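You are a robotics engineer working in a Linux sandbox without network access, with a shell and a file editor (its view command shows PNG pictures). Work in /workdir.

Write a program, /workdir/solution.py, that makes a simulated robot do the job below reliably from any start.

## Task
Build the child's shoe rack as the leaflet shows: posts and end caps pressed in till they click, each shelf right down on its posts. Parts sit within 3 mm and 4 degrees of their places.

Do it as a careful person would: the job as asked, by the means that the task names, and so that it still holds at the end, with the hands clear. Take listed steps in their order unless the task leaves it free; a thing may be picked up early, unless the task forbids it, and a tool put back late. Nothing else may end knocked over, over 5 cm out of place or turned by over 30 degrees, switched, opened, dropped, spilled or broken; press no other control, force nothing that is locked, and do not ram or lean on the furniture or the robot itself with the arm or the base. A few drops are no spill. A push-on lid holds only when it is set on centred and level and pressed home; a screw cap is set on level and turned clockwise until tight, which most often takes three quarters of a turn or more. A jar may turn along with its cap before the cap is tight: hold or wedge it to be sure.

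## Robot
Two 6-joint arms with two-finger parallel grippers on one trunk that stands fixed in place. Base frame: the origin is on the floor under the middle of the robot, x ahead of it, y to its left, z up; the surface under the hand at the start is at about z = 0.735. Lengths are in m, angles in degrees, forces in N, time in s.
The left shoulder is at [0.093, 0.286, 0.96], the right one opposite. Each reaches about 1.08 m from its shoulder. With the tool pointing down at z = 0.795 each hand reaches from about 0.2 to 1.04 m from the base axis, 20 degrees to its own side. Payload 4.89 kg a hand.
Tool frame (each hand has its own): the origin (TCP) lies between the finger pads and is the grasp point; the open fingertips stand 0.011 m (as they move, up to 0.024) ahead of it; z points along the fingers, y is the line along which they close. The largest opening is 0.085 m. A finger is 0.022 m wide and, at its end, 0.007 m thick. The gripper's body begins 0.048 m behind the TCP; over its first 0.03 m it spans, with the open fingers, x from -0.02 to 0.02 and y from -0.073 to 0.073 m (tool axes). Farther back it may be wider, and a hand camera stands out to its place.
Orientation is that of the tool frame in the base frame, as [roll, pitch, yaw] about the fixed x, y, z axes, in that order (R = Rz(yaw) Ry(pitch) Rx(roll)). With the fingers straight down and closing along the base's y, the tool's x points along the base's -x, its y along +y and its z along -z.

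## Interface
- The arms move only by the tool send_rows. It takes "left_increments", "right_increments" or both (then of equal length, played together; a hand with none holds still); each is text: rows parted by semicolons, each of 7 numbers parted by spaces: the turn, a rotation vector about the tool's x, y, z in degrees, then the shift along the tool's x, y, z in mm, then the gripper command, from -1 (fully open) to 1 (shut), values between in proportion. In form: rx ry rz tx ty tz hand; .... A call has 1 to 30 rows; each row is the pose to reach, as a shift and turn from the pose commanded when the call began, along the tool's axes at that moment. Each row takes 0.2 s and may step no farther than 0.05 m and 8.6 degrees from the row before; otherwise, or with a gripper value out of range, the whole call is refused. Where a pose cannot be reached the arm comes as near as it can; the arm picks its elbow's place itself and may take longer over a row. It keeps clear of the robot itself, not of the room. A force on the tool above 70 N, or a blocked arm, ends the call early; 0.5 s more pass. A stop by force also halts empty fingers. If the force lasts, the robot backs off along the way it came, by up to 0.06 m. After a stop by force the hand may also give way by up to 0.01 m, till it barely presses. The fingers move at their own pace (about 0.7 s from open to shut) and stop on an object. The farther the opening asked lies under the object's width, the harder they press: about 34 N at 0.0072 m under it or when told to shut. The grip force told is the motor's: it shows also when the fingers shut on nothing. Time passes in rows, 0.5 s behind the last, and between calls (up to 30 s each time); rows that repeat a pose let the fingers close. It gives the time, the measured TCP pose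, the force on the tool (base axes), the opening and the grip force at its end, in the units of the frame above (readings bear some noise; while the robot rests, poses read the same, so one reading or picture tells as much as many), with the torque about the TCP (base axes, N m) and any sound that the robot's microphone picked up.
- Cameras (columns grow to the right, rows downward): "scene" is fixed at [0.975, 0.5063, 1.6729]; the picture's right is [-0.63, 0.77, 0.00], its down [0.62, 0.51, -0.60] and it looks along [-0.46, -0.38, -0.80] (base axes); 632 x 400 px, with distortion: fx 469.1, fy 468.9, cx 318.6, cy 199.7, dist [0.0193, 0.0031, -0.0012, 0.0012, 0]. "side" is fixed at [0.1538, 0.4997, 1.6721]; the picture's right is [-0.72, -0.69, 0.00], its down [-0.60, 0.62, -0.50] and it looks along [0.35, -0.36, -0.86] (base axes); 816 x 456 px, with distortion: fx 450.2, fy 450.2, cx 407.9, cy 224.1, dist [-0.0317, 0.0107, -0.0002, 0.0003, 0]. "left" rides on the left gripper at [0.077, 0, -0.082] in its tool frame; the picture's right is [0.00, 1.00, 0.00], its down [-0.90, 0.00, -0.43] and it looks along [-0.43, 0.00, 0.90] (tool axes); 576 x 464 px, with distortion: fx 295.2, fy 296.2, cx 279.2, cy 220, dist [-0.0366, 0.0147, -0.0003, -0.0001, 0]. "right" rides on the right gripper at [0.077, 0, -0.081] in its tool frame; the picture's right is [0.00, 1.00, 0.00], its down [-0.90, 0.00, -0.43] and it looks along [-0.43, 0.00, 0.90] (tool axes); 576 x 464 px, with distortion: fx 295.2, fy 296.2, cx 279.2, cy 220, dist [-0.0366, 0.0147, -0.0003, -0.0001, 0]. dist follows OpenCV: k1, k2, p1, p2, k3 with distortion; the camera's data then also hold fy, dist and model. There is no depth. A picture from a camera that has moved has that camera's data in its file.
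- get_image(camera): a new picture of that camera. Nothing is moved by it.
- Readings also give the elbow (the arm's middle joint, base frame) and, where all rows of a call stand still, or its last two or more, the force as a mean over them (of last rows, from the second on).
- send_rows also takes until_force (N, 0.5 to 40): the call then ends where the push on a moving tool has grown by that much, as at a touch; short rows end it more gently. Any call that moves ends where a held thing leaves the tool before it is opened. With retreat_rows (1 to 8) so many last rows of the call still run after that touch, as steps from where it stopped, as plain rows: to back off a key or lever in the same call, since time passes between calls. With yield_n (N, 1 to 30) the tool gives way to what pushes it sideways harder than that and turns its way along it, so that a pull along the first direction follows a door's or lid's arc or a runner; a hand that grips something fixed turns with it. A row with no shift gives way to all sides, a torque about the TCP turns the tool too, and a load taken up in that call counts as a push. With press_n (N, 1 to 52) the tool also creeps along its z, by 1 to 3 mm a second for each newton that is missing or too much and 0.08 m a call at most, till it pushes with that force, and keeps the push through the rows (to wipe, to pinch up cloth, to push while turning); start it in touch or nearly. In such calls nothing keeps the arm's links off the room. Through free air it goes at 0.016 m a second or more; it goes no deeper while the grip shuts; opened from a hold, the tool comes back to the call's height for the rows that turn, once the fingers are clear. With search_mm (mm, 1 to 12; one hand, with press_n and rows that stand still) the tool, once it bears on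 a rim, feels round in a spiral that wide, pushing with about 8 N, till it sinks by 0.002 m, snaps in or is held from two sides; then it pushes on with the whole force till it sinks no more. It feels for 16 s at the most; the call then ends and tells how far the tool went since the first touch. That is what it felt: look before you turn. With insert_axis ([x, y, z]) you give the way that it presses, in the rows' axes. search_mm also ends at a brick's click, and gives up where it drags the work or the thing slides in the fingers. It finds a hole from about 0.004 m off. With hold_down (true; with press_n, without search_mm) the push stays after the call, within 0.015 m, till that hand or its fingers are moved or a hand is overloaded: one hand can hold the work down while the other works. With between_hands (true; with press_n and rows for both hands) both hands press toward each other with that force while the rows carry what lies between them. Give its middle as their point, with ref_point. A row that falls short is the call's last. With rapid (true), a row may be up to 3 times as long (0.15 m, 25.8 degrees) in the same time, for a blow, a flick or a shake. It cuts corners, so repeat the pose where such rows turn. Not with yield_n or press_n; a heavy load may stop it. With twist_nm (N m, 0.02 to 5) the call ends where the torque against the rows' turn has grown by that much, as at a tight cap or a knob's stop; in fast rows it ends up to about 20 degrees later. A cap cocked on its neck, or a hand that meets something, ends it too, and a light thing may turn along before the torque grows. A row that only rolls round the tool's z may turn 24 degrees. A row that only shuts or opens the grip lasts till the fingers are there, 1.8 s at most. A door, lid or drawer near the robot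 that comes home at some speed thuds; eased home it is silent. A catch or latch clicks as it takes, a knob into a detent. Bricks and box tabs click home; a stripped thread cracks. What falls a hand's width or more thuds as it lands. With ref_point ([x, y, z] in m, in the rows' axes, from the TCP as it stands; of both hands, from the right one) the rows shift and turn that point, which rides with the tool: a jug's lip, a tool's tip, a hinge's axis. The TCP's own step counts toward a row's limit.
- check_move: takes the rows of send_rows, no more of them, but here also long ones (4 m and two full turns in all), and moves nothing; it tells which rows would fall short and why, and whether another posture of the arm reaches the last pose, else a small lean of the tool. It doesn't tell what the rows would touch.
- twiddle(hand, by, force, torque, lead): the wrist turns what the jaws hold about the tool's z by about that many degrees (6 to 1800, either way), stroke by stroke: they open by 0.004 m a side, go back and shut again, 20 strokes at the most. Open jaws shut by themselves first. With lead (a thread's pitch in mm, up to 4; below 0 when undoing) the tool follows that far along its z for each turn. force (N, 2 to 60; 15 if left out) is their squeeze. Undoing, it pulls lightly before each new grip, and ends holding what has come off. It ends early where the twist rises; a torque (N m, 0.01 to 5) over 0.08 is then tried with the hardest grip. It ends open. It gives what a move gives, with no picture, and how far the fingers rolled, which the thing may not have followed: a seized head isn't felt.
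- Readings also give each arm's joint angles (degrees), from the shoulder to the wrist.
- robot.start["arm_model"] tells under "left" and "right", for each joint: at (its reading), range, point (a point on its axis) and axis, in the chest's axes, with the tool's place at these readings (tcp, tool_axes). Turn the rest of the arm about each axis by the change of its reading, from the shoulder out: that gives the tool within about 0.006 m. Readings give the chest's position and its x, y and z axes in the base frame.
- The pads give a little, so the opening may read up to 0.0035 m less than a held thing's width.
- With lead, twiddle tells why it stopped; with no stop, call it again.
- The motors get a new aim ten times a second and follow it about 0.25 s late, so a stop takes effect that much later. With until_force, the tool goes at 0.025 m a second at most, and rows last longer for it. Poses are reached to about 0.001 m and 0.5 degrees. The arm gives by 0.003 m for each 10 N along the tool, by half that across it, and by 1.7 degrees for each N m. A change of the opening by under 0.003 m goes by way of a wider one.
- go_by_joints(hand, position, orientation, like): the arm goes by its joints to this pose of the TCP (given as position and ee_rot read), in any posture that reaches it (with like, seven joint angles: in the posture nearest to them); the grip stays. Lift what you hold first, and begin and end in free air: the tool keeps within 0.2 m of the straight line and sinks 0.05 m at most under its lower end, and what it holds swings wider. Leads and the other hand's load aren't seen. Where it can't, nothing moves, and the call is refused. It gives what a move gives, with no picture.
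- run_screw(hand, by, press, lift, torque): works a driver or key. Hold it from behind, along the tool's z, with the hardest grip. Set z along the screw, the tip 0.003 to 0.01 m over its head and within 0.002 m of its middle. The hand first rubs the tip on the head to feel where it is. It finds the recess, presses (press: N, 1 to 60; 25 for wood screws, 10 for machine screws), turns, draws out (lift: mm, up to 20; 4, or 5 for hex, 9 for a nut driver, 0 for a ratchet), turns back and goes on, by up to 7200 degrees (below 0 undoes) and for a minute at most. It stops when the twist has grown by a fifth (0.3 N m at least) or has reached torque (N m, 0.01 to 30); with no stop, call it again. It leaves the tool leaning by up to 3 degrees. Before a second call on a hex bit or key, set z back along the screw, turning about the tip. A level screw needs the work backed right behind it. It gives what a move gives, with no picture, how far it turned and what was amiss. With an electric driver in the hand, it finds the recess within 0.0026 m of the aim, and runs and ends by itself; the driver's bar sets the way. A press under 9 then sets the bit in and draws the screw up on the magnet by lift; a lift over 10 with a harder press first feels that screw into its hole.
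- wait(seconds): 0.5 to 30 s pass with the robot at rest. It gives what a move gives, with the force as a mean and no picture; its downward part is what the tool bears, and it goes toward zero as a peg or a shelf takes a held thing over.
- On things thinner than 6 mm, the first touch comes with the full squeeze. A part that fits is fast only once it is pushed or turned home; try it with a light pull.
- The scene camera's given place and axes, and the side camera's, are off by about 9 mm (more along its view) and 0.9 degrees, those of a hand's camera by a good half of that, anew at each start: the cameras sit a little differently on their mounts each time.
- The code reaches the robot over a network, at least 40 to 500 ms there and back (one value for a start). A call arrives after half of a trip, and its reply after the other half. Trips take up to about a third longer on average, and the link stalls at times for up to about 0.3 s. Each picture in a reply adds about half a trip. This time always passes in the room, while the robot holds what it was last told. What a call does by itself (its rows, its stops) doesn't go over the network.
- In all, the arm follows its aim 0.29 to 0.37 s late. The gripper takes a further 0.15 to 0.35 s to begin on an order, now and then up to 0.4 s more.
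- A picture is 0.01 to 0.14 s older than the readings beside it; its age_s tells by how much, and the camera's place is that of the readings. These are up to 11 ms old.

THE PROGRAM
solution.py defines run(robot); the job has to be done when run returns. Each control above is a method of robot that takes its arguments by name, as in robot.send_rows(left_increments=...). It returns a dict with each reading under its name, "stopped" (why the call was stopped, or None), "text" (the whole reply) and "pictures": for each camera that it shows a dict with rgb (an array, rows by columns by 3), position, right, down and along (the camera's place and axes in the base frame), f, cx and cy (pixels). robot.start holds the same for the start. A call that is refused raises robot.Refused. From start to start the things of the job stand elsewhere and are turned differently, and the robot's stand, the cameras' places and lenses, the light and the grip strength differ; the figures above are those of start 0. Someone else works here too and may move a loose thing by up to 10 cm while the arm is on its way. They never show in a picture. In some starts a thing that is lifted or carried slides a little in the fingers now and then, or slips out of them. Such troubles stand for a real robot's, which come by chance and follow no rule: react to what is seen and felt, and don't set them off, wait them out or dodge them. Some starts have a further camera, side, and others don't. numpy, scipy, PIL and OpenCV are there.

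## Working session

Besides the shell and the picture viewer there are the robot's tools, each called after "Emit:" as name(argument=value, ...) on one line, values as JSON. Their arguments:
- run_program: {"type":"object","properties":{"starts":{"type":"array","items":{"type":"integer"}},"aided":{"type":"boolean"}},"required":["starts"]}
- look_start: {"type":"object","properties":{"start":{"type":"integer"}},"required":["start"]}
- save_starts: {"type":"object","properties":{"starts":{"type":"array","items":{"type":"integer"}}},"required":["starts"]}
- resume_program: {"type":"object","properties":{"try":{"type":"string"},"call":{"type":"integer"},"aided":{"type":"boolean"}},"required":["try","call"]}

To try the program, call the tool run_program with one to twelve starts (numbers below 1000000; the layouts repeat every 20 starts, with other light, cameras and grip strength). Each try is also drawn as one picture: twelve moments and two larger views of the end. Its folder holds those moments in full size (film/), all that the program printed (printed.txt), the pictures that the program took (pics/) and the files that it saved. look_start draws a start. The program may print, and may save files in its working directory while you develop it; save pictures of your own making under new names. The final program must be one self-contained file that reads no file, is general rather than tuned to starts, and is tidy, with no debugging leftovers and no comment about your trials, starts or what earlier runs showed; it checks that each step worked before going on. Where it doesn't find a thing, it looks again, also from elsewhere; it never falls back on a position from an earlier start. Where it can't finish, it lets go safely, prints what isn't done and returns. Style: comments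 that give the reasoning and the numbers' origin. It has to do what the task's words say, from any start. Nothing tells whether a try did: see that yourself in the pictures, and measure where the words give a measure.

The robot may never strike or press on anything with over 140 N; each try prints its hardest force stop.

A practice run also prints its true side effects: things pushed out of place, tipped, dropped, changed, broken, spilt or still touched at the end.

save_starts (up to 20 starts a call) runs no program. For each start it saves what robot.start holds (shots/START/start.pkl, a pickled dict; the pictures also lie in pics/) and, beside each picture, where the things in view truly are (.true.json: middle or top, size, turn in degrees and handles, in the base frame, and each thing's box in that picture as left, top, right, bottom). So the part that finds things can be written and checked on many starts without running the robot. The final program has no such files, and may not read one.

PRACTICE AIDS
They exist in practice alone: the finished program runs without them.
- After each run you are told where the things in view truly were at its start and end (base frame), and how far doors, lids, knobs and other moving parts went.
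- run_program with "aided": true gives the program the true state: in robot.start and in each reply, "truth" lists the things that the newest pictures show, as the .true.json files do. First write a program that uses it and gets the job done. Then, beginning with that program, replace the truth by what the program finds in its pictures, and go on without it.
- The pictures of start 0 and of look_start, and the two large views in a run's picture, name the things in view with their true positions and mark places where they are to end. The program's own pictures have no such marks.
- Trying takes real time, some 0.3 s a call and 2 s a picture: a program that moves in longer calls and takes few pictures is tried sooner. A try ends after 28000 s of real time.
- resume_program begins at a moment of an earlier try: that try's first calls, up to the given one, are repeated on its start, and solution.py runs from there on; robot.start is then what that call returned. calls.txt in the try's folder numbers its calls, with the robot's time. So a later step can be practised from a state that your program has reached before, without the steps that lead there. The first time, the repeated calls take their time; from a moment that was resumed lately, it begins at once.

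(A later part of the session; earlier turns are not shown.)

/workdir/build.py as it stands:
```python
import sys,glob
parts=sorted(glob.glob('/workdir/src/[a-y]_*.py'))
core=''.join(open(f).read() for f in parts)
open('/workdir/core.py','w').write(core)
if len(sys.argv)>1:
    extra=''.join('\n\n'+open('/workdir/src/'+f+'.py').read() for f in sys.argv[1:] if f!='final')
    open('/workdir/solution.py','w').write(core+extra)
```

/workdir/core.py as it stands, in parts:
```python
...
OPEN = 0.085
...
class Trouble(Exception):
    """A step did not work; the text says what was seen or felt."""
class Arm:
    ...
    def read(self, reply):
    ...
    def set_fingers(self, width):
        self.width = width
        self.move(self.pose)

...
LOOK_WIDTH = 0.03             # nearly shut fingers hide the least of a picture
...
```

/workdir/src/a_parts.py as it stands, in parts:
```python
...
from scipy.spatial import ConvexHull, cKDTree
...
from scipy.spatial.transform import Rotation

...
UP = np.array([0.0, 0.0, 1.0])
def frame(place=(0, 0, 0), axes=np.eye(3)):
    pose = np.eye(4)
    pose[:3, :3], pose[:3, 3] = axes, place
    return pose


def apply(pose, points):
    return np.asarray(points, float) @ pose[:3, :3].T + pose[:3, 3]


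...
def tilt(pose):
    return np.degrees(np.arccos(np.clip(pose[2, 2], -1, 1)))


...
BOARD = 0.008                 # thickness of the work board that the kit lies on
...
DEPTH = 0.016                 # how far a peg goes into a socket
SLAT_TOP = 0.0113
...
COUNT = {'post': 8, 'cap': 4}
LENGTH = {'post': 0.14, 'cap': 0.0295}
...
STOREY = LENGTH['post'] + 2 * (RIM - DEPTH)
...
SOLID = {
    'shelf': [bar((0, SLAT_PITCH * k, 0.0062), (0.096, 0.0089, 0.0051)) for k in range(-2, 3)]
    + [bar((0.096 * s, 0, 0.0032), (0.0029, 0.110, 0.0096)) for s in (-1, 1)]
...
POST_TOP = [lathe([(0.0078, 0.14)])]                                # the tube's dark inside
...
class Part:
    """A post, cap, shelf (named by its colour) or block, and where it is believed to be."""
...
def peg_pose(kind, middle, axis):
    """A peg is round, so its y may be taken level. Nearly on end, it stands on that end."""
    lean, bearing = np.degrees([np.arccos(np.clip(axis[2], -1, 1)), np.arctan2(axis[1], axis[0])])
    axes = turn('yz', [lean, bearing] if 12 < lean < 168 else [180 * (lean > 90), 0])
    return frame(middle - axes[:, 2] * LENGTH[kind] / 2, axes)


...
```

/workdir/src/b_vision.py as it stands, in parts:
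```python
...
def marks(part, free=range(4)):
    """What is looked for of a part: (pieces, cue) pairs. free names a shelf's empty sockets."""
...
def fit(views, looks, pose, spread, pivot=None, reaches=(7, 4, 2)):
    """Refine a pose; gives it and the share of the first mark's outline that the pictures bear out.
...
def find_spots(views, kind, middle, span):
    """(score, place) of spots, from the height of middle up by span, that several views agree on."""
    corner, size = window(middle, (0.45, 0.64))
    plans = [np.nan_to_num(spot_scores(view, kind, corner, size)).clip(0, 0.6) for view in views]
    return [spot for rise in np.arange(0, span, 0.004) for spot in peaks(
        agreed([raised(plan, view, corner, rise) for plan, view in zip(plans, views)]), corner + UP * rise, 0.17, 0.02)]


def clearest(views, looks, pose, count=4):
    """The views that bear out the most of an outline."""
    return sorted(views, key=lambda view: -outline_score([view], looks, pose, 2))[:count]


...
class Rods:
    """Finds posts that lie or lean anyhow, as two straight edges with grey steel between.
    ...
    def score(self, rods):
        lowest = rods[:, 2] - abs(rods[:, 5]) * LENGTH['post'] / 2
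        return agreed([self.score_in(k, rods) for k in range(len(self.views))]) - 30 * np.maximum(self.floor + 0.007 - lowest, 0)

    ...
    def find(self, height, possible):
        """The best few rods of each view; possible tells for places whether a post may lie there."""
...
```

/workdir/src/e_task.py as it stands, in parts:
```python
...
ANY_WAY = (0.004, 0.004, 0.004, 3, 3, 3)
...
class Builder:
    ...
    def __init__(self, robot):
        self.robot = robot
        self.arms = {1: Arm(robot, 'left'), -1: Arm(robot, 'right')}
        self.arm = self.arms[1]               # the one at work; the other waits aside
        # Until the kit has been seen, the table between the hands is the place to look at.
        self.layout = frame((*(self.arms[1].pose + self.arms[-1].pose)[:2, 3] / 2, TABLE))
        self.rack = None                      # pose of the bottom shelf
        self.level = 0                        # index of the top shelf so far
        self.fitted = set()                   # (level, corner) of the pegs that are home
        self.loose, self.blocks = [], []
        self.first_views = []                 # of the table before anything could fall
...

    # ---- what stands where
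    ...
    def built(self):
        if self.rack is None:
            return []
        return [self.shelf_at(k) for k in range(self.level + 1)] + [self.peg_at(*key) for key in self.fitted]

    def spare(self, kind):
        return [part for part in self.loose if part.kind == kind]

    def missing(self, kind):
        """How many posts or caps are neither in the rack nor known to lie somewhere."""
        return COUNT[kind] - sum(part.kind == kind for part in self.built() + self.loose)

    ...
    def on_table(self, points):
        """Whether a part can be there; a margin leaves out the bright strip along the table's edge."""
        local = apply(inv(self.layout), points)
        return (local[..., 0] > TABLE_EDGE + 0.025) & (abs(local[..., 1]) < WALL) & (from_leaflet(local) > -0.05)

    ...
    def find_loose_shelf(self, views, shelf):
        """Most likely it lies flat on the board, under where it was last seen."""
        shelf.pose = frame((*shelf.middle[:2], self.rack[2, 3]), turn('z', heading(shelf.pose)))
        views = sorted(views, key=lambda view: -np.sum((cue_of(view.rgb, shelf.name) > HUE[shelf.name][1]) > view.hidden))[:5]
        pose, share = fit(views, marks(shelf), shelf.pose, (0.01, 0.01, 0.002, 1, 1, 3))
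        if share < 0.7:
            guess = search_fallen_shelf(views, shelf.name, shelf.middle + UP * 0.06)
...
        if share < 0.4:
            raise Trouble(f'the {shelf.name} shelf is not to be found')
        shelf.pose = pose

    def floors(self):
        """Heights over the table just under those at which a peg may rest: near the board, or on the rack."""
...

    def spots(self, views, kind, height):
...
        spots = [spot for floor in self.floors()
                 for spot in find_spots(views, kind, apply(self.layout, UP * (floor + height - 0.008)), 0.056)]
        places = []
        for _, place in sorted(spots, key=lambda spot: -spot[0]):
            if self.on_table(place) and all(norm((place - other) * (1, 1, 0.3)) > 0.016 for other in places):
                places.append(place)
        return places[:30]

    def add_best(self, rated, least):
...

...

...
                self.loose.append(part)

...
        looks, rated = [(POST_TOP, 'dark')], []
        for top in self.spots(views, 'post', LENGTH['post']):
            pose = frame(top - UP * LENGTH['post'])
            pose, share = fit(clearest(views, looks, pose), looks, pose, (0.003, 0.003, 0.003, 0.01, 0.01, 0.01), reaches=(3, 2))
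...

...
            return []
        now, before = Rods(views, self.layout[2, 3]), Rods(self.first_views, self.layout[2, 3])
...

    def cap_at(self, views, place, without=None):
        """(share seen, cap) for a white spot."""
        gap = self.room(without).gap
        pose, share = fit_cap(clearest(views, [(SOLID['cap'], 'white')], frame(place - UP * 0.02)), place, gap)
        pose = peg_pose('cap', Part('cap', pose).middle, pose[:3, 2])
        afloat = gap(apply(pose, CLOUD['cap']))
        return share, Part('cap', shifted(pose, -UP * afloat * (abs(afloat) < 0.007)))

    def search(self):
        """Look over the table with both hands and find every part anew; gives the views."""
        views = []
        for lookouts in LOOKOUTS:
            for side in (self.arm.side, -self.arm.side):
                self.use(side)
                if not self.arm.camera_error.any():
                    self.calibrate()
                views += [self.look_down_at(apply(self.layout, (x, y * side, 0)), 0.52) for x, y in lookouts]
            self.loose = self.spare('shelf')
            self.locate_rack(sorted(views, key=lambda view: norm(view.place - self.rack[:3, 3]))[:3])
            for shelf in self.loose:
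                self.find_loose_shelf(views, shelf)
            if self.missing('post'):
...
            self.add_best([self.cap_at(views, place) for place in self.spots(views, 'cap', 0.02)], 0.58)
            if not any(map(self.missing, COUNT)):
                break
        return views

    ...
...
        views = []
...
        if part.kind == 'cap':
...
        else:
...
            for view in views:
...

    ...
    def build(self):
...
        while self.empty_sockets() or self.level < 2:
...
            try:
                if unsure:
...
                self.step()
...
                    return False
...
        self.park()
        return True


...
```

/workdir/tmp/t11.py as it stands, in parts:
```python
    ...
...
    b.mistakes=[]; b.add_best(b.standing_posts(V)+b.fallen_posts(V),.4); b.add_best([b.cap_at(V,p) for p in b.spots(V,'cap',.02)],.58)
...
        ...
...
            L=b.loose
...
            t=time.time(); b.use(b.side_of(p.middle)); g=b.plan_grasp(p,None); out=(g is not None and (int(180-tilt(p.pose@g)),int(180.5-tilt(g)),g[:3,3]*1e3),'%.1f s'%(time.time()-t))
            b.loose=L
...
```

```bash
        """Find every part of the kit, and from the posts the blocks that they stand in."""
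        self.arm = self.arms[-1]
        self.use(1)
        self.find_shelves()
        views = self.search()
        if self.missing('post'):
            raise Trouble('not all posts were found')
        feet = np.array(sorted((post.pose[:3, 3] for post in self.spare('post')), key=lambda foot: foot[1]))
        row = feet[-1] - feet[0]
        axes = turn('z', np.degrees(np.arctan2(-row[0], row[1])))
        self.blocks = [Part('block', frame(four.mean(0) - UP * BLOCK_FLOOR, axes)) for four in (feet[:4], feet[4:])]
        # Unlike the shelves, the blocks stay put: they tell best where the board is.
        self.layout = frame((*(feet.mean(0) - axes[:, 0] * BLOCKS_AHEAD)[:2], self.layout[2, 3]), axes)
        self.first_views = views

    def study(self, part):
        """Measure a fallen peg from close by and from several sides, for its height above all."""
        views = []
        for distance, (pitch, roll) in itertools.product((0.22, 0.32), ((20, 22), (-5, 0), (20, -22), (40, 0), (0, 30), (0, -30))):
            if len(views) < 4:
                views += filter(None, [self.look_at(part.middle, distance, down(0, pitch, roll))])
        if len(views) < 2:
            raise Trouble(f'the fallen {part.name} cannot be seen from close by')
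        if part.kind == 'cap':
            share, cap = self.cap_at(views, part.middle + part.pose[:3, 2] * 0.003, part)
            part.pose = cap.pose
        else:
            rods = Rods(views, self.layout[2, 3])
            rod = np.r_[part.middle, part.pose[:3, 2]]
            for view in views:
                rod = rods.refine(rod, view.place)
            share, part.pose = rods.score(rod[None])[0] + 0.15, peg_pose('post', rod[:3], rod[3:])
        if share < 0.5:
            raise Trouble(f'no {part.name} lies where one seemed to')

    def locate(self, view, part):
        """Measure a loose part from close by; an upright one wherever within 0.12 it now is."""
        if part.fallen:
            looks = marks(part) if part.kind == 'shelf' else [(SOLID[part.kind], 'any')]
            spread = ANY_WAY if part.kind == 'shelf' else (0.0003, 0.0003, 0.0001, 0.1, 0.1, 0.1)
            pose, share = fit([view], looks, part.pose, spread, frame(part.middle), (4, 3))
            if share < 0.3:
                raise Trouble(f'the {part.name} is not where it was')
            part.pose = pose
            return
        if part.kind == 'shelf':
            return self.locate_shelf([view], part)
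        height = LENGTH['post'] if part.kind == 'post' else 0.023
        corner, size = window(apply(part.pose, UP * height), (0.14, 0.14))
        others = [other.middle for other in self.loose + self.built() if other is not part]
        guesses = [shifted(part.pose, spot - apply(part.pose, UP * height))
                   for _, spot in peaks(spot_scores(view, part.kind, corner, size), corner, 0.2, 0.02)]
        guesses = [guess for guess in guesses if norm(Part(part.kind, guess).middle - others, axis=1).min() > 0.015]
        for guess in sorted(guesses, key=lambda guess: moved(guess, part.pose, part.kind))[:3] + [part.pose]:
            pose, share = fit([view], marks(part)[:1], guess, (0.004, 0.004, 0.0005, 0.01, 0.01, 0.01))
            if share > 0.65:
                part.pose = frame(pose[:3, 3])
                return
        raise Trouble(f'the {part.name} is not where it was')

    def inspect(self):
        """Look at the part in the fingers, which may have slid or pivoted, and update grip.

        Gives the view, with what the part covers marked as hidden.
        """
        arm, part = self.arm, self.arm.load
        view = arm.look()
        looks = [(SOLID['cap'], 'any')] if part.kind == 'cap' else marks(part)
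        pose = view.tool @ arm.grip
        pose = likeliest([view], looks, [shifted(pose, -UP * slide) for slide in np.arange(-0.005, 0.0165, 0.001)])
        if part.kind == 'post':
            pose = likeliest([view], looks, [view.tool @ twist([0, 0, 0, 0, angle, 0]) @ inv(view.tool) @ pose
                                             for angle in np.radians(sorted(range(-8, 9), key=abs))])
        part.pose, share = fit([view], looks, pose, PLAY[part.kind], view.tool, (4, 3, 2))
        if share < 0.4:
            arm.move(arm.pose)   # a new reading tells whether it has fallen out
            raise Trouble(f'the {part.name} lies badly in the fingers')
        arm.grip = inv(view.tool) @ part.pose
        view.cover(view.hidden, SOLID[part.kind], view.eye @ part.pose)
        view.hidden = cv2.dilate(view.hidden, np.ones((5, 5)))
        return view

    # ---- handling

    def free_places(self, part, hand=None):
        """Poses at which a part can be put down with room all round, the nearest first.

        A cap belongs on the board, where it shows against the wood; one that is held too
        far over to be stood up is laid on its side. A post must not topple off the table.
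        """
        if part.kind == 'shelf':
            places = [(x, y * side, BOARD + RIM) for side in (1, -1) for x in (-0.105, -0.09) for y in (0.303, 0.33)]
        else:
            places = [(x, y * side, BOARD) for side in (1, -1) for x in (-0.12, -0.06, 0) for y in (0.24, 0.3, 0.36)]
        if part.kind == 'post':
            places += [(x, y * side, 0) for side in (1, -1) for x in (0.16, 0.22) for y in (0.3, 0.36, 0.42)]
        room, free = self.room(part), []
        for place in apply(self.layout, places):
            pose = frame(place, self.layout[:3, :3])
            if part.kind == 'shelf':
                clear = room.gap(apply(pose, CLOUD['shelf']) + UP * 0.006) > 0.005
            else:
                clear = room.gap(place + UP * np.array([[0.045], [0.1]])) > 0.04
            free += [pose] * int(clear)
        free = sorted(free, key=lambda pose: norm(pose[:3, 3] - part.middle))[:6]
        if part.kind == 'cap' and hand is not None:
            level = np.cross(hand[:3, 1], UP) / norm(hand[:2, 1])
            free += [peg_pose('cap', pose[:3, 3] + UP * 0.0145, way * level) for pose in free[:3] for way in (1, -1)]
        return free

    def plan_grasp(self, part, seat):
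        """The handiest grasp that is clear of all else and can take the part to seat or a free place."""
        arm, room, width = self.arm, self.room(part), APPROACH_WIDTH[part.kind]
        lifts = np.array([0, 0.015, 0.03, 0.05, 0.08, 0.12, 0.16, 0.2])
        choices = grasps(part)
        for margin in (0.0012, 0) if part.fallen else (0.006, 0.003, 0.0005) if part.kind == 'cap' else (0.003, 0.0003):
            for pose, grasp in choices:
                hand = pose @ grasp
                way = [shifted(hand, way_out(part) * min(lift, STANDOFF) + UP * max(lift - STANDOFF, 0)) for lift in lifts]
                joints = room.allows(arm, way, margin, width)
                if joints is not None and any(
                        room.allows(arm, [end, shifted(end, UP * 0.06)], 0, width, joints=joints) is not None
                        for place in (self.free_places(part, hand) if seat is None else [seat])
                        for end in carrying_poses(part.kind, pose, hand, place)):
                    part.pose = pose
                    return grasp
        return None

    def pick(self, part, seat, side):
        """Grasp a part, by choice with the hand on this side, once two looks have shown it in one place."""
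        self.use(side)
        grasp = self.plan_grasp(part, seat)
        if grasp is None:
            self.use(-side)
            grasp = self.plan_grasp(part, seat)
        arm, out = self.arm, way_out(part)
        for _ in range(6):
            before = part.pose
            if grasp is None or not self.travel(shifted(part.pose @ grasp, out * STANDOFF), APPROACH_WIDTH[part.kind]):
                raise Trouble(f'there is no room to grasp the {part.name}')
            self.locate(arm.look(), part)
            if moved(before, part.pose, part.kind) < 0.004:
                before = part.pose
                arm.settle(shifted(part.pose @ grasp, out * 0.04), within=0.001)
                self.locate(arm.look(), part)
                if moved(before, part.pose, part.kind) < 0.002:
                    break
            grasp = self.plan_grasp(part, seat)
        else:
            raise Trouble(f'the {part.name} does not lie still')
        hold = part.pose @ grasp
        arm.move(hold, stride=0.005, until_force=10)
        if arm.pose[2, 3] > hold[2, 3] + 0.003:
            raise Trouble(f'the fingers met something on their way to the {part.name}')
        arm.grip = centred(inv(arm.pose) @ part.pose, part.kind)
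        arm.set_fingers(0)
        width = WIDTH['post' if part.kind == 'cap' and tilt(part.pose) > 135 else part.kind]   # by its stem
        if abs(arm.opening - width) > 0.003:
            raise Trouble(f'the fingers closed to {arm.opening:.3f} on the {part.name}')
        arm.load = part
        arm.move(shifted(arm.pose, out * STANDOFF), stride=CARRY)

    def release(self):
        arm = self.arm
        kind, arm.load = arm.load.kind, None
        arm.set_fingers(APPROACH_WIDTH[kind])
        arm.rise(STANDOFF)

    def carrying_poses(self, seat):
        arm = self.arm
        return carrying_poses(arm.load.kind, arm.pose @ arm.grip, arm.pose, seat)

    def carry(self, seats, height, aside=0):
        """Take the load over the first seat that can be reached, and give that seat."""
        arm, room = self.arm, self.room()
        for seat in seats:
            for home in self.carrying_poses(seat):
                ahead = np.r_[-home[:2, 0], 0] / norm(home[:2, 0])
                if (room.allows(arm, [home], 0, APPROACH_WIDTH[arm.load.kind]) is not None
                        and self.travel(shifted(home, UP * height + ahead * aside))):
                    return seat
        raise Trouble(f'there is no clear way for the {arm.load.name}')

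    def put_down(self):
        """Set the load down on a free place, till it touches, and let go."""
        arm, part = self.arm, self.arm.load
        seat = self.carry(self.free_places(part, arm.pose), 0.04)
        arm.move(shifted(arm.pose, -UP * 0.055), stride=SLOW, until_force=4)
        pose = arm.pose @ arm.grip
        self.release()
        part.pose = frame((*pose[:2, 3], seat[2, 3]), seat[:3, :3]) if not Part(part.name, seat).fallen else peg_pose(
            part.kind, Part(part.name, pose).middle, pose[:3, 2])

    def push(self, home, forces):
        """Lower the hand toward the height home, and give how far above it the hand ends.

        A chamfer can stop a push that would go on, so it is repeated while it gains way.
        The fingers hold about 23 N along a post; the forces stay below that.
        """
        arm = self.arm
        arm.sounds = ''
        for count, force in enumerate(forces):
            before = arm.pose[2, 3]
            arm.move(shifted(arm.pose, UP * (home - 0.012 - before)), stride=SLOW, until_force=force)
            short = arm.pose[2, 3] - home
            if self.clicked() or (count and not 0.001 < short < DEPTH / 2 and before - arm.pose[2, 3] < 0.001):
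                break
        return short

    def clicked(self):
        return 'snap' in self.arm.sounds or 'click' in self.arm.sounds

    def insert(self, seat_now):
        """Bring the load over its seat (a function of the rack's pose) and push it in."""
        arm, part = self.arm, self.arm.load
        for aim in AIMS:
            self.inspect()
            # A peg waits 0.02 beyond its socket, so as not to hide it from the camera.
            self.carry([seat_now()], DEPTH + 0.028, 0.02 * (part.kind != 'shelf'))
            self.locate_rack([self.inspect()])
            offset = turn('z', heading(arm.pose)) @ (*aim, 0)
            for _ in range(3):
                leading = apply(arm.grip, CORNERS if part.kind == 'shelf' else [UP * 0])
                home = shifted(self.carrying_poses(seat_now())[0], offset)
                arm.settle(shifted(home, UP * (DEPTH + 0.004)), leading, 0.001 if part.kind == 'shelf' else 0.0006)
                before = arm.grip
                self.inspect()
                if moved(before, arm.grip, part.kind) < 0.002:
                    break
            if self.push(self.carrying_poses(seat_now())[0][2, 3], (10, 13, 16, 19)) < DEPTH / 3 or self.clicked():
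                part.pose = seat_now()
                return self.release()
            arm.rise(0.025)
        raise Trouble(f'the {part.name} does not go in')

    def press(self, point, force):
        """Press with the shut fingertips on point; gives how far above it they stop."""
        arm = self.arm
        tip = frame(point + UP * 0.0244, down())
        if not self.travel(shifted(tip, UP * 0.025), 0):
            self.use(-arm.side)
            arm = self.arm
            if not self.travel(shifted(tip, UP * 0.025), 0):
                raise Trouble('there is no room to press')
        arm.settle(shifted(tip, UP * 0.018), within=0.0015)
        arm.sounds = ''
        for _ in range(2):
            arm.move(shifted(arm.pose, -UP * 0.03), stride=SLOW, until_force=force)
            if self.clicked():
                break
        short = arm.pose[2, 3] - tip[2, 3]
        arm.rise(0.03)
        return short

    # ---- the steps

    def stand_up(self, part):
        """Set a fallen peg upright on a free place, from where it is taken like any other."""
        self.use(self.side_of(part.middle))
        self.study(part)
        if part.fallen:
            self.pick(part, None, self.arm.side)
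            self.put_down()

    def in_block(self, part):
        return any(np.all(abs(apply(inv(block.pose), part.pose[:3, 3])) < (0.006, 0.1, 0.01)) for block in self.blocks)

    def fit_peg(self, pegs):
        """Put one of these posts or caps into an empty socket and see that it is home."""
        def effort(part, corner):
            """Posts that stand free go first; then the working hand's side, far before near."""
            socket = self.peg_at(self.level, corner)
            side = self.side_of(socket.middle)
            return (moved(part.pose, socket.pose, part.kind) > 0.02, self.in_block(part),
                    part.kind == 'post' and self.side_of(part.middle) != side, side != self.arm.side, corner,
                    abs(part.middle[1] - socket.middle[1] - 0.08 * side))

        part, corner = min(itertools.product(pegs, self.empty_sockets()), key=lambda pair: effort(*pair))
        socket = self.peg_at(self.level, corner)
        self.arm.sounds = ''
        off = part.middle - socket.middle
        if norm(off[:2]) > 0.004 or off[2] > DEPTH / 2:   # else it has fallen right into the socket
            self.pick(part, socket.pose, self.side_of(socket.middle + part.middle - self.layout[:3, 3]))
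            self.insert(lambda: self.peg_at(self.level, corner).pose)
        self.loose.remove(part)
        if not self.clicked():   # it is in, and a push from above can be harder than the grip allows
            self.loose.append(part)
            short = self.press(apply(part.pose, UP * LENGTH[part.kind]) * (1, 1, 0) + UP * (socket.pose[2, 3] + LENGTH[part.kind]), 30)
            if not self.clicked() and abs(short) > 0.0025:
                raise Trouble(f'a {part.name} stands {short * 1000:.0f} mm proud and has not clicked')
            self.loose.remove(part)
        self.fitted.add((self.level, corner))

    def fit_shelf(self, part):
        """Put the next shelf on the four posts and see that it is right down."""
        off = apply(inv(self.shelf_at(self.level + 1).pose), apply(part.pose, CORNERS))
        if np.any(abs(abs(off) - abs(CORNERS[0])) > (0.004, 0.004, DEPTH * 0.7)):   # else it has fallen into place
            self.use(self.side_of(part.middle))
            view = self.look_down_at(self.shelf_at(self.level + 1).middle, 0.26)
            self.locate_rack([view])
            # The shelf must meet the posts' tops, which may stand a little off their feet.
            tops = [(lathe([(0.0078, DEPTH - RIM)], corner)) for corner in CORNERS]
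            seat = self.shelf_at(self.level + 1).pose
            pose, share = fit([view], [(tops, 'dark')], seat, (0.002, 0.002, 0.0003, 0.01, 0.01, 0.5), reaches=(4, 2))
            offset = inv(seat) @ pose if share > 0.5 else np.eye(4)
            self.locate(self.look_down_at(part.middle, 0.3), part)
            self.pick(part, seat, self.arm.side)
            self.insert(lambda: self.shelf_at(self.level + 1).pose @ offset)
        for _ in range(4):
            seat = self.shelf_at(self.level + 1)
            part.pose, share = fit([self.look_down_at(seat.middle, 0.22)], marks(seat), part.pose, (0.003, 0.003, 0.005, 2, 2, 1))
            corners = apply(part.pose, CORNERS)
            if share < 0.6:
                break
            if corners[:, 2].max() - seat.middle[2] < 0.0025:
                self.loose.remove(part)
                self.level += 1
                return
            self.press(corners[corners[:, 2].argmax()] + UP * RIM, 25)
        raise Trouble(f'the {part.name} shelf is not right down on its posts')

    def step(self):
        """Do the next thing that the leaflet asks for, or what that needs first."""
        kind = self.peg_at(self.level, 0).kind
        pegs = self.spare(kind)
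        fallen = [peg for peg in pegs if peg.fallen]
        standing = [peg for peg in pegs if not peg.fallen]
        if fallen and (self.troubles < 3 or not standing):   # one that is hard to get at may wait its turn
            self.stand_up(fallen[self.troubles % len(fallen)])
        elif not self.empty_sockets():
            self.fit_shelf(next(part for part in self.loose if part.name == SHELVES[self.level + 1]))
        elif standing:
            self.fit_peg(standing)
        else:
            raise Trouble(f'a {kind} is nowhere to be seen')

    def stand_clear(self):
        """Put down or let go what the working hand holds, and rise above all that may have fallen."""
        try:
            if self.arm.load:
                self.put_down()
        except Trouble as trouble:
            print(f'Trouble: {trouble}.')
        arm = self.arm
        if arm.load:   # with no free place to go to, lower it where it is till it rests on something
            try:
                arm.move(shifted(arm.pose, -UP * 0.35), stride=0.005, until_force=4)
            except Trouble as trouble:
                print(f'Trouble: {trouble}.')
        arm.load = None
        arm.set_fingers(max(arm.width, LOOK_WIDTH, arm.opening + 0.01 * (arm.width == 0)))
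        for arm in self.arms.values():   # the leaflet and the rack are 0.35 high at most
            arm.rise(max(0, TABLE + 0.4 - arm.pose[2, 3]), 0.04)

    def build(self):
        """Work through the leaflet; after any trouble, look at everything anew. True when it is done."""
        self.troubles, unsure = 0, True
        while self.empty_sockets() or self.level < 2:
            progress = (self.level, len(self.fitted))
            try:
                if unsure:
                    self.stand_clear()
                    self.search() if self.blocks else self.take_stock()
                    unsure = False
                self.step()
            except Trouble as trouble:
                print(f'Trouble: {trouble}.')
                self.troubles, unsure = self.troubles + 1, True
                if self.troubles == PATIENCE:
                    self.stand_clear()
                    return False
            if progress != (self.level, len(self.fitted)):
                self.troubles = 0
        self.park()
        return True


def run(robot):
    builder = Builder(robot)
    if builder.build():
        print('The shoe rack is built.')
    else:
        print(f'Not done: {2 - builder.level} shelves and {12 - len(builder.fitted)} posts and caps are not fitted.')
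E
python3 - <<'E'
f='/workdir/src/c_motion.py'; s=open(f).read()
s=s.replace("def __init__(self, layout, parts, other_arm):","def __init__(self, layout, parts, other_arm=None):")
s=s.replace("self.other = other_arm.body_balls(other_arm.pose, other_arm.joints)","self.other = other_arm.body_balls(other_arm.pose, other_arm.joints) if other_arm else np.zeros((1, 4))")
s=s.replace("self.opening < WIDTH[self.load.kind] / 2:","self.opening < 0.012:   # every part is 0.018 or more across")
open(f,'w').write(s)
f='/workdir/src/z_dev.py'; s=open(f).read()
s=s.replace("wrap(Builder, 'grasp_axes', after=lambda b, s, r, *a: log('  axes', r is not None and Rotation.from_matrix(r @ np.diag([-1., 1, -1])).as_euler('xyz', degrees=True)))",
"wrap(Builder, 'plan_grasp', lambda *a: time.process_time(), lambda b, s, r, p, *a: log('  grasp', b.arm.name, r is not None and (Rotation.from_matrix((p.pose @ r)[:3, :3] @ np.diag([-1., 1, -1])).as_euler('xyz', degrees=True), round(180 - tilt(r)), r[:3, 3] * 1e3), 'cpu %.1f' % (time.process_time() - s)))\nwrap(Builder, 'study', after=lambda b, s, r, p: log('  study p%d' % DEV['pic'], say(p)))\nwrap(Builder, 'put_down', lambda b: b.arm.load, lambda b, s, r: log('  put down', say(s)))")
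s=s.replace("('fit_peg', 'fit_shelf', 'recover', 'stand_up')","('fit_peg', 'fit_shelf', 'stand_up', 'search')")
s=s.replace("after=lambda b, s, r, *a: [log('  ', say(p)) for p in b.loose])","lambda b: time.process_time(), lambda b, s, r, *a: log('  found p%d cpu %.0f missing' % (DEV['pic'], time.process_time() - s), b.missing('post'), b.missing('cap'), *['\\n      ' + say(p) for p in b.loose if p.fallen or (b.blocks and not b.in_block(p))]))")
s=s.replace("not in ('robot', 'arms', 'arm')}, b.arm.side, {s: {k: plain","not in ('robot', 'arms', 'arm', 'first_views')}, b.arm.side, {s: {k: plain")
a=s.index("    pickle.dump(({k: v for k, v in b.__dict__"); b=s.index("def plain")
s=s[:a]+"    pickle.dump(dump(b), open('s%03d.pkl' % DEV['n'], 'wb'))\n"+s[b:]
s=s.replace("for n in ('pick', 'insert', 'travel', 'calibrate', 'find_shelves'): wrap(Builder, n)","for n in ('pick', 'insert', 'travel', 'calibrate', 'find_shelves', 'step', 'take_stock'): wrap(Builder, n)\nwrap(Arm, 'read')\ndef print(*a):\n    if not a[0].startswith('Trouble'): builtins.print(*a)")
s=s.replace("builtins.print(*DEV.get('notes', [])[:6], sep='; ')","builtins.print(*[n[:44] for n in DEV.get('notes', [])[:12]], sep='; ')")
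open(f,'w').write(s)
E
cat > src/z_slip.py <<'E'
# forced slips for practice
_move = Arm.move; _pick = Builder.pick
SL = dict(left=None, rng=None, count={})
CHANCE = dict(post=.0, cap=.0, shelf=.0); MOST = dict(post=2, cap=2, shelf=1)
def pick(self, part, seat, side):
    SL['left'] = None; _pick(self, part, seat, side)
    if SL['rng'] is None: SL['rng'] = np.random.default_rng(int(self.rack[0, 3] * 1e7))
    key = part.name; r = SL['rng']
    if seat is not None and r.random() < CHANCE[part.kind] and SL['count'].get(key, 0) < MOST[part.kind]:
        d = seat[:3, 3] - (self.arm.pose @ self.arm.grip)[:3, 3]; SL['count'][key] = SL['count'].get(key, 0) + 1
        SL['left'] = r.uniform(0.1, 1) * (norm(d[:2]) + abs(d[2] + .044) + .03)
Builder.pick = pick
def move(self, *goals, stride=0.04, **guard):
    if self.load and SL['left'] is not None:
        poses = [p for a, b in zip((self.pose, *goals), goals) for p in between(a, b, .005)]
        way = np.cumsum(norm(np.diff([self.pose[:3, 3]] + [p[:3, 3] for p in poses], axis=0), axis=1))
        if way[-1] > SL['left'] or guard:
            if not guard:
                k = np.searchsorted(way, SL['left']); done = [g for g in goals if any(np.allclose(g, p) for p in poses[:k])]
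                _move(self, *done, poses[k], stride=stride)
            SL['left'] = None; part = self.load; self.load = None; self.width = self.opening + .008; _move(self, self.pose); self.width = 0; _move(self, self.pose)
            log('FORCED', part.name, apply(inv(DEV['b'].layout), (self.pose @ self.grip)[:3, 3]) * 1e3); DEV.setdefault('notes', []).append('%d:F-%s' % (DEV['n'], part.name))
            self.load = part if self.opening > .012 else None
            e = Trouble('forced'); e.told = 1; raise e
        SL['left'] -= way[-1]
    return _move(self, *goals, stride=stride, **guard)
Arm.move = move
E
python3 build.py z_dev && cat > tmp/t11.py <<'E'
from t9 import *
for k in (2,3,5,6,8):
    b,V,T=survey(k); b.first_views=[vload('runs/016_start%d/v%03d.pkl'%(k,j)) for j in range(30) if True][:0]
    r='runs/016_start%d'%k; n=int([l for l in open(r+'/log.txt') if 'drop' in l][0].split()[1][1:])
    F=[vload(f) for f in sorted(glob.glob(r+'/v0[01]*.pkl'))]; b.first_views=[v for v in F[1:] if v.place[2]>1.2]; t=time.time()
    b.loose=b.spare('shelf')
    for s in b.loose: b.find_loose_shelf(V,s)
    b.find_standing_posts(V); b.find_fallen_posts(V); b.add_best([b.cap_at(V,p) for p in b.spots(V,'cap',.02)],.58)
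    print(k,len(b.first_views),'t %.1f'%(time.time()-t),b.missing('post'),b.missing('cap'))
    for p in b.loose:
        tt=min([t for t in T if {'post':'steel'}.get(p.name,p.name) in t['name']],key=lambda t:norm(p.middle-t['centre'])); e=(p.middle-tt['centre'])*1e3
        out=''
        if p.fallen:
            t=time.time(); b.use(b.side_of(p.middle)); g=b.plan_grasp(p,None); out=(g is not None and ((180-tilt(p.pose@g)).round(),(180-tilt(g)).round(),g[:3,3]*1e3),'%.1f s'%(time.time()-t))
        if p.fallen or norm(e)>3: print('  ',p.name,e.round(),'%d/%d'%(tilt(p.pose),tt['tilt']),apply(inv(b.layout),p.middle),out)
t=time.time(); s=b.spare('shelf')[0]; p=search_fallen_shelf(V[:5],s.name,s.middle+[.05,-.04,.06]); print(time.time()-t,(p[:3,3]-s.middle)*1e3,tilt(p),heading(p))
p=search_fallen_shelf(V[6:11],s.name,s.middle+[.05,-.04,.06]); print((p[:3,3]-s.middle)*1e3,tilt(p),heading(p))
E
timeout 550 python3 tmp/t11.py
```

```text
2 4 t 25.7 0 0
   post [ 2. -2. -3.] 0/0 [ 0.07 -0.37  0.08] 
   post [ 0. -2.  3.] 88/91 [-0.01  0.08  0.05] ((np.float64(43.0), np.float64(45.0), array([-12.73,   0.  , 132.73])), '0.4 s')
   post [ 0. -2.  3.] 88/91 [-0.01  0.08  0.05] ((np.float64(44.0), np.float64(45.0), array([-12.73,   0.  , 132.73])), '0.3 s')
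   post [ 0. -2.  3.] 88/91 [-0.01  0.08  0.05] ((np.float64(43.0), np.float64(45.0), array([-12.73,   0.  , 132.73])), '0.4 s')
   post [ 1. -2.  3.] 88/91 [-0.01  0.08  0.05] ((np.float64(43.0), np.float64(45.0), array([-12.73,   0.  , 132.73])), '0.3 s')
   cap [ 2. -1.  1.] 73/74 [-0.14 -0.07  0.02] (False, '4.5 s')
   cap [ 1. -0.  1.] 73/74 [-0.17  0.13  0.02] (False, '1.1 s')
3 9 t 25.5 0 0
   post [  7. -14.   5.] 0/1 [0.09 0.3  0.09] 
   post [-0. -1.  2.] 71/107 [-0.14 -0.07  0.04] ((np.float64(1.0), np.float64(70.0), array([ -7.52,   0.  , 102.74])), '0.4 s')
   post [-0. -1.  2.] 70/107 [-0.14 -0.07  0.04] ((np.float64(1.0), np.float64(70.0), array([ -7.52,   0.  , 102.74])), '0.4 s')
   post [-0. -1.  2.] 71/107 [-0.14 -0.07  0.04] ((np.float64(1.0), np.float64(70.0), array([ -7.52,   0.  , 102.74])), '0.4 s')
5 5 t 26.1 0 0
   post [-1. -1. -1.] 75/106 [-0.08 -0.15  0.03] ((np.float64(6.0), np.float64(70.0), array([-16.91,   0.  , 126.16])), '0.4 s')
   post [-1. -1. -1.] 75/106 [-0.08 -0.15  0.04] ((np.float64(6.0), np.float64(70.0), array([-16.91,   0.  , 126.16])), '0.3 s')
   post [-1. -1.  0.] 75/106 [-0.08 -0.15  0.04] ((np.float64(6.0), np.float64(70.0), array([-16.91,   0.  , 126.16])), '0.3 s')
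   post [-1. -1. -2.] 71/106 [-0.17  0.11  0.03] ((np.float64(51.0), np.float64(20.0), array([ -2.74,   0.  , 127.52])), '0.2 s')
   cap [-0. -1.  0.] 74/74 [-0.15  0.08  0.02] (False, '0.9 s')
   cap [-0. -0. -0.] 79/90 [-0.15 -0.1   0.02] (False, '4.4 s')
   cap [-2.  1.  4.] 91/90 [-0.06  0.14  0.03] (False, '4.8 s')
6 5 t 25.5 0 1
   post [ 1. -2.  4.] 88/91 [-0.07  0.2   0.05] ((np.float64(43.0), np.float64(45.0), array([ -5.66,   0.  , 125.66])), '0.2 s')
   post [ 1. -2.  4.] 87/91 [-0.07  0.2   0.05] ((np.float64(43.0), np.float64(45.0), array([ -5.66,   0.  , 125.66])), '0.2 s')
   post [ 1. -2.  4.] 88/91 [-0.07  0.2   0.05] ((np.float64(43.0), np.float64(45.0), array([ -5.66,   0.  , 125.66])), '0.2 s')
   cap [ 1. -2.  1.] 74/74 [-0.14  0.13  0.02] (False, '1.4 s')
   cap [ 2. -2.  1.] 180/180 [-0.16 -0.03  0.02] (False, '8.1 s')
   cap [ 1. -2.  2.] 84/74 [-0.17  0.16  0.02] (False, '1.0 s')
8 5 t 25.6 0 1
   post [-83.  68.   7.] 0/0 [-0.06 -0.11  0.08] 
   post [-1.  3. -3.] 86/90 [0.09 0.3  0.04] ((np.float64(42.0), np.float64(45.0), array([-15.91,   0.  , 135.91])), '0.3 s')
   post [-1.  2. -3.] 86/90 [0.09 0.3  0.04] ((np.float64(52.0), np.float64(35.0), array([-12.91,   0.  , 138.43])), '0.3 s')
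   post [-1.  3. -3.] 87/90 [0.09 0.3  0.04] ((np.float64(42.0), np.float64(45.0), array([-15.91,   0.  , 135.91])), '0.3 s')
   cap [-1. -1.  0.] 86/83 [-0.2  -0.04  0.02] (False, '3.3 s')
   cap [-0. -2.  0.] 180/180 [-0.17  0.01  0.02] (False, '2.9 s')
4.659672021865845 [ 2.25  0.84 -1.58] 1.3164254776013498 -179.91257206153804
[  2.74 -40.39  -2.17] 0.5481597854718875 -179.99593610508052
```

```bash
cd /workdir
python3 - <<'E'
f='/workdir/src/e_task.py'; s=open(f).read()
a=s.index("    def floors(self):"); b=s.index("    def cap_at(self")
s=s[:a]+'''    def floors(self):
        """Heights over the table just under those at which a peg may rest: near the board, or on the rack."""
        return [0, STOREY * self.level + BOARD][:1 + (self.level > 0)]

    def spots(self, views, kind, height):
        """Places at which the views agree on a post's dark top or a white cap, the clearest first."""
        spots = [spot for floor in self.floors()
                 for spot in find_spots(views, kind, apply(self.layout, UP * (floor + height - 0.008)), 0.056)]
        places = []
        for _, place in sorted(spots, key=lambda spot: -spot[0]):
            if self.on_table(place) and all(norm((place - other) * (1, 1, 0.3)) > 0.016 for other in places):
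                places.append(place)
        return places[:30]

    def add_best(self, rated, least):
        """Take as many of these (rating, part) pairs as are missing; two pegs can't be in one place."""
        def core(peg):
            return apply(peg.pose, np.linspace(UP * 0.008, UP * (LENGTH[peg.kind] - 0.008), 16))

        def doubted(pair):
            return pair[0] - 0.15 * sum(norm(pair[1].middle - place) < 0.02 for place in self.mistakes), pair[1]

        for rating, part in sorted(map(doubted, rated), key=lambda pair: -pair[0]):
            others = [core(other) for other in self.built() + self.loose if other.kind != 'shelf']
            if rating > least and self.missing(part.kind) and all(cdist(core(part), other).min() > 0.013 for other in others):
                self.loose.append(part)

    def standing_posts(self, views):
        """(rating, post) pairs. A small top is sooner matched by chance than a long side, so it rates less."""
        looks, rated = [(POST_TOP, 'dark')], []
        for top in self.spots(views, 'post', LENGTH['post']):
            pose = frame(top - UP * LENGTH['post'])
            pose, share = fit(clearest(views, looks, pose), looks, pose, (0.003, 0.003, 0.003, 0.01, 0.01, 0.01), reaches=(3, 2))
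            rated.append((share - 0.15, Part('post', frame(pose[:3, 3]))))
        return rated

    def fallen_posts(self, views):
        """(rating, post) pairs. What looked like one before any could fall, such as the board's edge, is none."""
        if not self.first_views:
            return []
        now, before = Rods(views, self.layout[2, 3]), Rods(self.first_views, self.layout[2, 3])
        return [(now.score(rod[None])[0] - max(before.score(rod[None])[0] - 0.1, 0),
                 Part('post', peg_pose('post', rod[:3], rod[3:] * np.copysign(1, rod[5]))))
                for floor in self.floors() for rod in now.find(self.layout[2, 3] + floor + 0.025, self.on_table)]

'''+s[b:]
s=s.replace('''                self.find_standing_posts(views)
            if self.missing('post') and self.first_views:
                self.find_fallen_posts(views)
''','''                self.add_best(self.standing_posts(views) + self.fallen_posts(views), 0.4)
''')
s=s.replace("        self.first_views = []                 # of the table before anything could fall\n","        self.first_views = []                 # of the table before anything could fall\n        self.mistakes = []                    # places where a peg seemed to be and was not\n        self.troubles = 0                     # since a part was last fitted\n")
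s=s.replace("self.troubles, unsure = 0, True","unsure = True")
s=s.replace('''            raise Trouble(f'no {part.name} lies where one seemed to')''','''            self.mistakes.append(part.middle)
            raise Trouble(f'no {part.name} lies where one seemed to')''')
s=s.replace('''                part.pose = frame(pose[:3, 3])
                return
        raise''','''                part.pose = frame(pose[:3, 3])
                return
        self.mistakes.append(part.middle)
        raise''')
s=s.replace('''            pose, share = fit(views, marks(shelf), guess, ANY_WAY, reaches=(5, 3, 2))
''','''            pose, share = max((fit(views, marks(shelf), guess @ frame((0, slats * SLAT_PITCH, 0)), ANY_WAY, reaches=(5, 3, 2))
                               for slats in (0, 1, -1)), key=lambda found: found[1])
''')
open(f,'w').write(s)
f='/workdir/src/a_parts.py'; s=open(f).read()
s=s.replace("from scipy.spatial.transform","from scipy.spatial.distance import cdist\nfrom scipy.spatial.transform").replace("SLAT_TOP = 0.0113\n","SLAT_TOP = 0.0113\nSLAT_PITCH = 0.041\n").replace("0.041 * k","SLAT_PITCH * k")
open(f,'w').write(s)
f='/workdir/tmp/t11.py'; s=open(f).read()
s=s.replace("b.find_standing_posts(V); b.find_fallen_posts(V);","b.mistakes=[]; b.add_best(b.standing_posts(V)+b.fallen_posts(V),.4);")
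s=s.replace("            t=time.time(); b.use","            L=b.loose\n            if p.kind=='cap': b.loose=b.spare('cap')\n            t=time.time(); b.use").replace("        if p.fallen or","            b.loose=L\n        if p.fallen or").replace("(180-tilt(p.pose@g)).round(),(180-tilt(g)).round()","int(180-tilt(p.pose@g)),int(180.5-tilt(g))")
s=s[:s.index("t=time.time(); s=b.spare")]
open(f,'w').write(s)
E
python3 build.py z_dev; timeout 550 python3 tmp/t11.py
```

```text
2 4 t 14.5 0 0
   post [ 0. -2.  3.] 88/91 [-0.01  0.08  0.05] ((43, 45, array([-12.73,   0.  , 132.73])), '0.3 s')
   post [ 1. -1.  2.] 85/85 [0.03 0.24 0.05] ((40, 45, array([-15.91,   0.  , 115.91])), '0.3 s')
   post [ 0. -1.  2.] 81/95 [0.09 0.11 0.05] ((46, 35, array([ -4.59,   0.  , 126.55])), '0.2 s')
   post [-0. -2.  1.] 82/95 [0.05 0.46 0.02] ((27, 55, array([-18.43,   0.  , 112.91])), '0.3 s')
   post [ 2. -2. -3.] 0/0 [ 0.07 -0.37  0.08] 
   cap [2. 0. 1.] 72/74 [-0.15 -0.07  0.02] ((37, 35, array([-9.18,  0.  , 33.61])), '0.1 s')
   cap [ 1. -1.  1.] 73/74 [-0.17  0.13  0.02] (False, '0.6 s')
3 9 t 12.9 0 0
   post [-0. -1.  2.] 71/107 [-0.14 -0.07  0.04] ((1, 70, array([ -7.52,   0.  , 102.74])), '0.4 s')
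   post [-1. -5. -0.] 83/90 [ 0.03 -0.2   0.02] ((28, 55, array([-14.74,   0.  , 130.32])), '0.3 s')
   post [-1. -1.  1.] 87/90 [ 0.1  -0.23  0.04] ((42, 45, array([-15.91,   0.  , 115.91])), '0.3 s')
   post [  7. -14.   4.] 0/1 [0.09 0.3  0.08] 
5 5 t 14.9 0 0
   post [-1. -1.  0.] 76/106 [-0.08 -0.15  0.04] ((6, 70, array([-16.91,   0.  , 126.16])), '0.4 s')
   post [-1. -0. -2.] 71/106 [-0.17  0.11  0.03] ((51, 20, array([ -2.74,   0.  , 127.52])), '0.3 s')
   post [-0. -4. -0.] 88/90 [ 0.17 -0.2   0.01] (False, '8.2 s')
   post [ 0. -1. -2.] 48/48 [0.16 0.23 0.06] ((31, 35, array([-9.13,  9.13, 93.43])), '2.7 s')
   cap [-0. -1.  0.] 74/74 [-0.15  0.08  0.02] ((39, 35, array([-11.47,   0.  ,  36.88])), '0.1 s')
   cap [-0. -0. -0.] 79/90 [-0.15 -0.1   0.02] ((24, 55, array([-16.38,   0.  ,  31.97])), '0.3 s')
   cap [-2.  1.  4.] 91/90 [-0.06  0.14  0.03] ((56, 35, array([-9.18,  0.  , 33.61])), '0.1 s')
6 5 t 16.3 0 1
   post [ 1. -2.  4.] 88/91 [-0.07  0.2   0.05] ((43, 45, array([ -5.66,   0.  , 125.66])), '0.2 s')
   post [ 2. -2. -0.] 64/112 [-0.03 -0.32  0.04] ((29, 35, array([ -4.59,   0.  , 126.55])), '0.4 s')
   post [ 2. -3.  2.] 89/90 [ 0.18 -0.25  0.01] (False, '4.5 s')
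   cap [ 1. -2.  1.] 74/74 [-0.14  0.13  0.02] ((14, 70, array([-18.15,   4.86,  27.34])), '0.7 s')
   cap [ 2. -2.  1.] 180/180 [-0.16 -0.03  0.02] ((45, 135, array([-14.85,   0.  ,  -7.85])), '0.3 s')
   cap [ 1. -2.  2.] 84/74 [-0.17  0.16  0.02] ((14, 70, array([-15.04,   0.  ,  25.97])), '0.4 s')
8 5 t 16.0 0 1
   post [-1.  3. -3.] 87/90 [0.09 0.3  0.04] ((42, 45, array([-15.91,   0.  , 135.91])), '0.3 s')
   post [-0.  3. -1.] 89/90 [-0.04  0.26  0.05] ((54, 35, array([-12.91,   0.  , 118.43])), '0.3 s')
   post [ 1. -2. -0.] 86/91 [0.06 0.11 0.05] (False, '6.3 s')
   post [ 4. -3.  5.] 83/91 [0.04 0.11 0.05] ((28, 55, array([-18.43,   0.  , 132.91])), '0.4 s')
   cap [-1. -1.  0.] 86/83 [-0.2  -0.04  0.02] ((51, 35, array([-9.18,  0.  , 33.61])), '0.1 s')
   cap [-0. -2.  0.] 180/180 [-0.17  0.01  0.02] ((45, 135, array([-10.5 , -10.5 ,  -7.85])), '0.3 s')
```

Emit:
run_program(starts=[0,9], aided=true)

```text
start 0: the program ran to its end; ended at 0 s after 1 calls; force stops 0; side effects: none; picture: runs/017_start0/film.png
truly, at the start (base frame, m): blue rack shelf middle [0.602, 0.092, 0.761], turned -90.0 degrees; yellow rack shelf middle [0.497, 0.395, 0.761], turned -90.0 degrees; red rack shelf middle [0.497, -0.211, 0.761], turned -90.0 degrees; steel post middle [0.675, 0.455, 0.817], turned -90.0 degrees; steel post middle [0.675, 0.403, 0.817], turned -90.0 degrees; steel post middle [0.675, 0.351, 0.817], turned -90.0 degrees; steel post middle [0.675, 0.299, 0.817], turned -90.0 degrees; steel post middle [0.675, -0.115, 0.817], turned -90.0 degrees; steel post middle [0.675, -0.167, 0.817], turned -90.0 degrees; steel post middle [0.675, -0.219, 0.817], turned -90.0 degrees; steel post middle [0.675, -0.271, 0.817], turned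 -90.0 degrees; end cap middle [0.447, 0.216, 0.758], turned -47.0 degrees; end cap middle [0.427, 0.122, 0.758], turned -90.0 degrees; end cap middle [0.427, 0.062, 0.758], turned -90.0 degrees; end cap middle [0.427, 0.002, 0.758], turned -90.0 degrees; post block middle [0.675, -0.193, 0.754], turned -90.0 degrees
truly, at the end (base frame, m): blue rack shelf middle [0.602, 0.092, 0.761], turned -90.0 degrees; yellow rack shelf middle [0.497, 0.395, 0.761], turned -90.0 degrees; red rack shelf middle [0.497, -0.211, 0.761], turned -90.0 degrees; steel post middle [0.675, 0.455, 0.817], turned -90.0 degrees; steel post middle [0.675, 0.403, 0.817], turned -90.0 degrees; steel post middle [0.675, 0.351, 0.817], turned -90.0 degrees; steel post middle [0.675, 0.299, 0.817], turned -90.0 degrees; steel post middle [0.675, -0.115, 0.817], turned -90.0 degrees; steel post middle [0.675, -0.167, 0.817], turned -90.0 degrees; steel post middle [0.675, -0.219, 0.817], turned -90.0 degrees; steel post middle [0.675, -0.271, 0.817], turned -90.0 degrees; end cap middle [0.447, 0.216, 0.758], turned -47.0 degrees; end cap middle [0.427, 0.122, 0.758], turned -90.0 degrees; end cap middle [0.427, 0.062, 0.758], turned -90.0 degrees; end cap middle [0.427, 0.002, 0.758], turned -90.0 degrees; post block middle [0.675, -0.193, 0.754], turned -90.0 degrees
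ws(poses[first:first + 30]), **guard)
  File "solution.py", line 1537, in f
    r = getattr(s.r, name)(**kw); DEV['n'] += 1; DEV['t'] = r.get('time_s', DEV['t'])
           ~~~~~~~~~~~~^^
Refused: -1.012 is not a number from -1 to 1

start 9: the program ran to its end; ended at 0 s after 1 calls; force stops 0; side effects: none; picture: runs/017_start9/film.png
truly, at the start (base frame, m): blue rack shelf middle [0.502, -0.008, 0.761], turned -90.0 degrees; yellow rack shelf middle [0.397, 0.295, 0.761], turned -90.0 degrees; red rack shelf middle [0.397, -0.311, 0.761], turned -90.0 degrees; steel post middle [0.575, 0.355, 0.817], turned -90.0 degrees; steel post middle [0.575, 0.303, 0.817], turned -90.0 degrees; steel post middle [0.575, 0.251, 0.817], turned -90.0 degrees; steel post middle [0.575, 0.199, 0.817], turned -90.0 degrees; steel post middle [0.575, -0.215, 0.817], turned -90.0 degrees; steel post middle [0.575, -0.267, 0.817], turned -90.0 degrees; steel post middle [0.575, -0.319, 0.817], turned -90.0 degrees; steel post middle [0.575, -0.371, 0.817], turned -90.0 degrees; end cap middle [0.338, 0.125, 0.758], turned 11.0 degrees; end cap middle [0.338, 0.012, 0.758], turned 64.0 degrees; end cap middle [0.327, -0.038, 0.758], turned -90.0 degrees; end cap middle [0.359, -0.14, 0.758], turned 178.0 degrees; rack leaflet middle [0.785, -0.032, 0.868], turned -103.0 degrees
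truly, at the end (base frame, m): blue rack shelf middle [0.502, -0.008, 0.761], turned -90.0 degrees; yellow rack shelf middle [0.397, 0.295, 0.761], turned -90.0 degrees; red rack shelf middle [0.397, -0.311, 0.761], turned -90.0 degrees; steel post middle [0.575, 0.355, 0.817], turned -90.0 degrees; steel post middle [0.575, 0.303, 0.817], turned -90.0 degrees; steel post middle [0.575, 0.251, 0.817], turned -90.0 degrees; steel post middle [0.575, 0.199, 0.817], turned -90.0 degrees; steel post middle [0.575, -0.215, 0.817], turned -90.0 degrees; steel post middle [0.575, -0.267, 0.817], turned -90.0 degrees; steel post middle [0.575, -0.319, 0.817], turned -90.0 degrees; steel post middle [0.575, -0.371, 0.817], turned -90.0 degrees; end cap middle [0.338, 0.125, 0.758], turned 11.0 degrees; end cap middle [0.338, 0.012, 0.758], turned 64.0 degrees; end cap middle [0.327, -0.038, 0.758], turned -90.0 degrees; end cap middle [0.359, -0.14, 0.758], turned 178.0 degrees; rack leaflet middle [0.785, -0.032, 0.868], turned -103.0 degrees
ws(poses[first:first + 30]), **guard)
  File "solution.py", line 1537, in f
    r = getattr(s.r, name)(**kw); DEV['n'] += 1; DEV['t'] = r.get('time_s', DEV['t'])
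           ~~~~~~~~~~~~^^
Refused: -1.002 is not a number from -1 to 1
```

```bash
cd /workdir && python3 - <<'E'
f='/workdir/src/e_task.py'; s=open(f).read()
s=s.replace("        arm.set_fingers(max(arm.width, LOOK_WIDTH, arm.opening + 0.01 * (arm.width == 0)))\n","        if arm.width == 0:\n            arm.set_fingers(min(arm.opening + 0.012, OPEN))\n")
open(f,'w').write(s)
E
python3 build.py z_dev; wc -l src/* core.py; grep -n "^def \|^class " core.py | awk '{print $2}' | cut -d'(' -f1 | sort | uniq -d
```

```text
   198 src/a_parts.py
   404 src/b_vision.py
   183 src/c_motion.py
    83 src/d_grasps.py
   658 src/e_task.py
    81 src/z_dev.py
    24 src/z_drop.py
    27 src/z_slip.py
  1526 core.py
  3184 total
```

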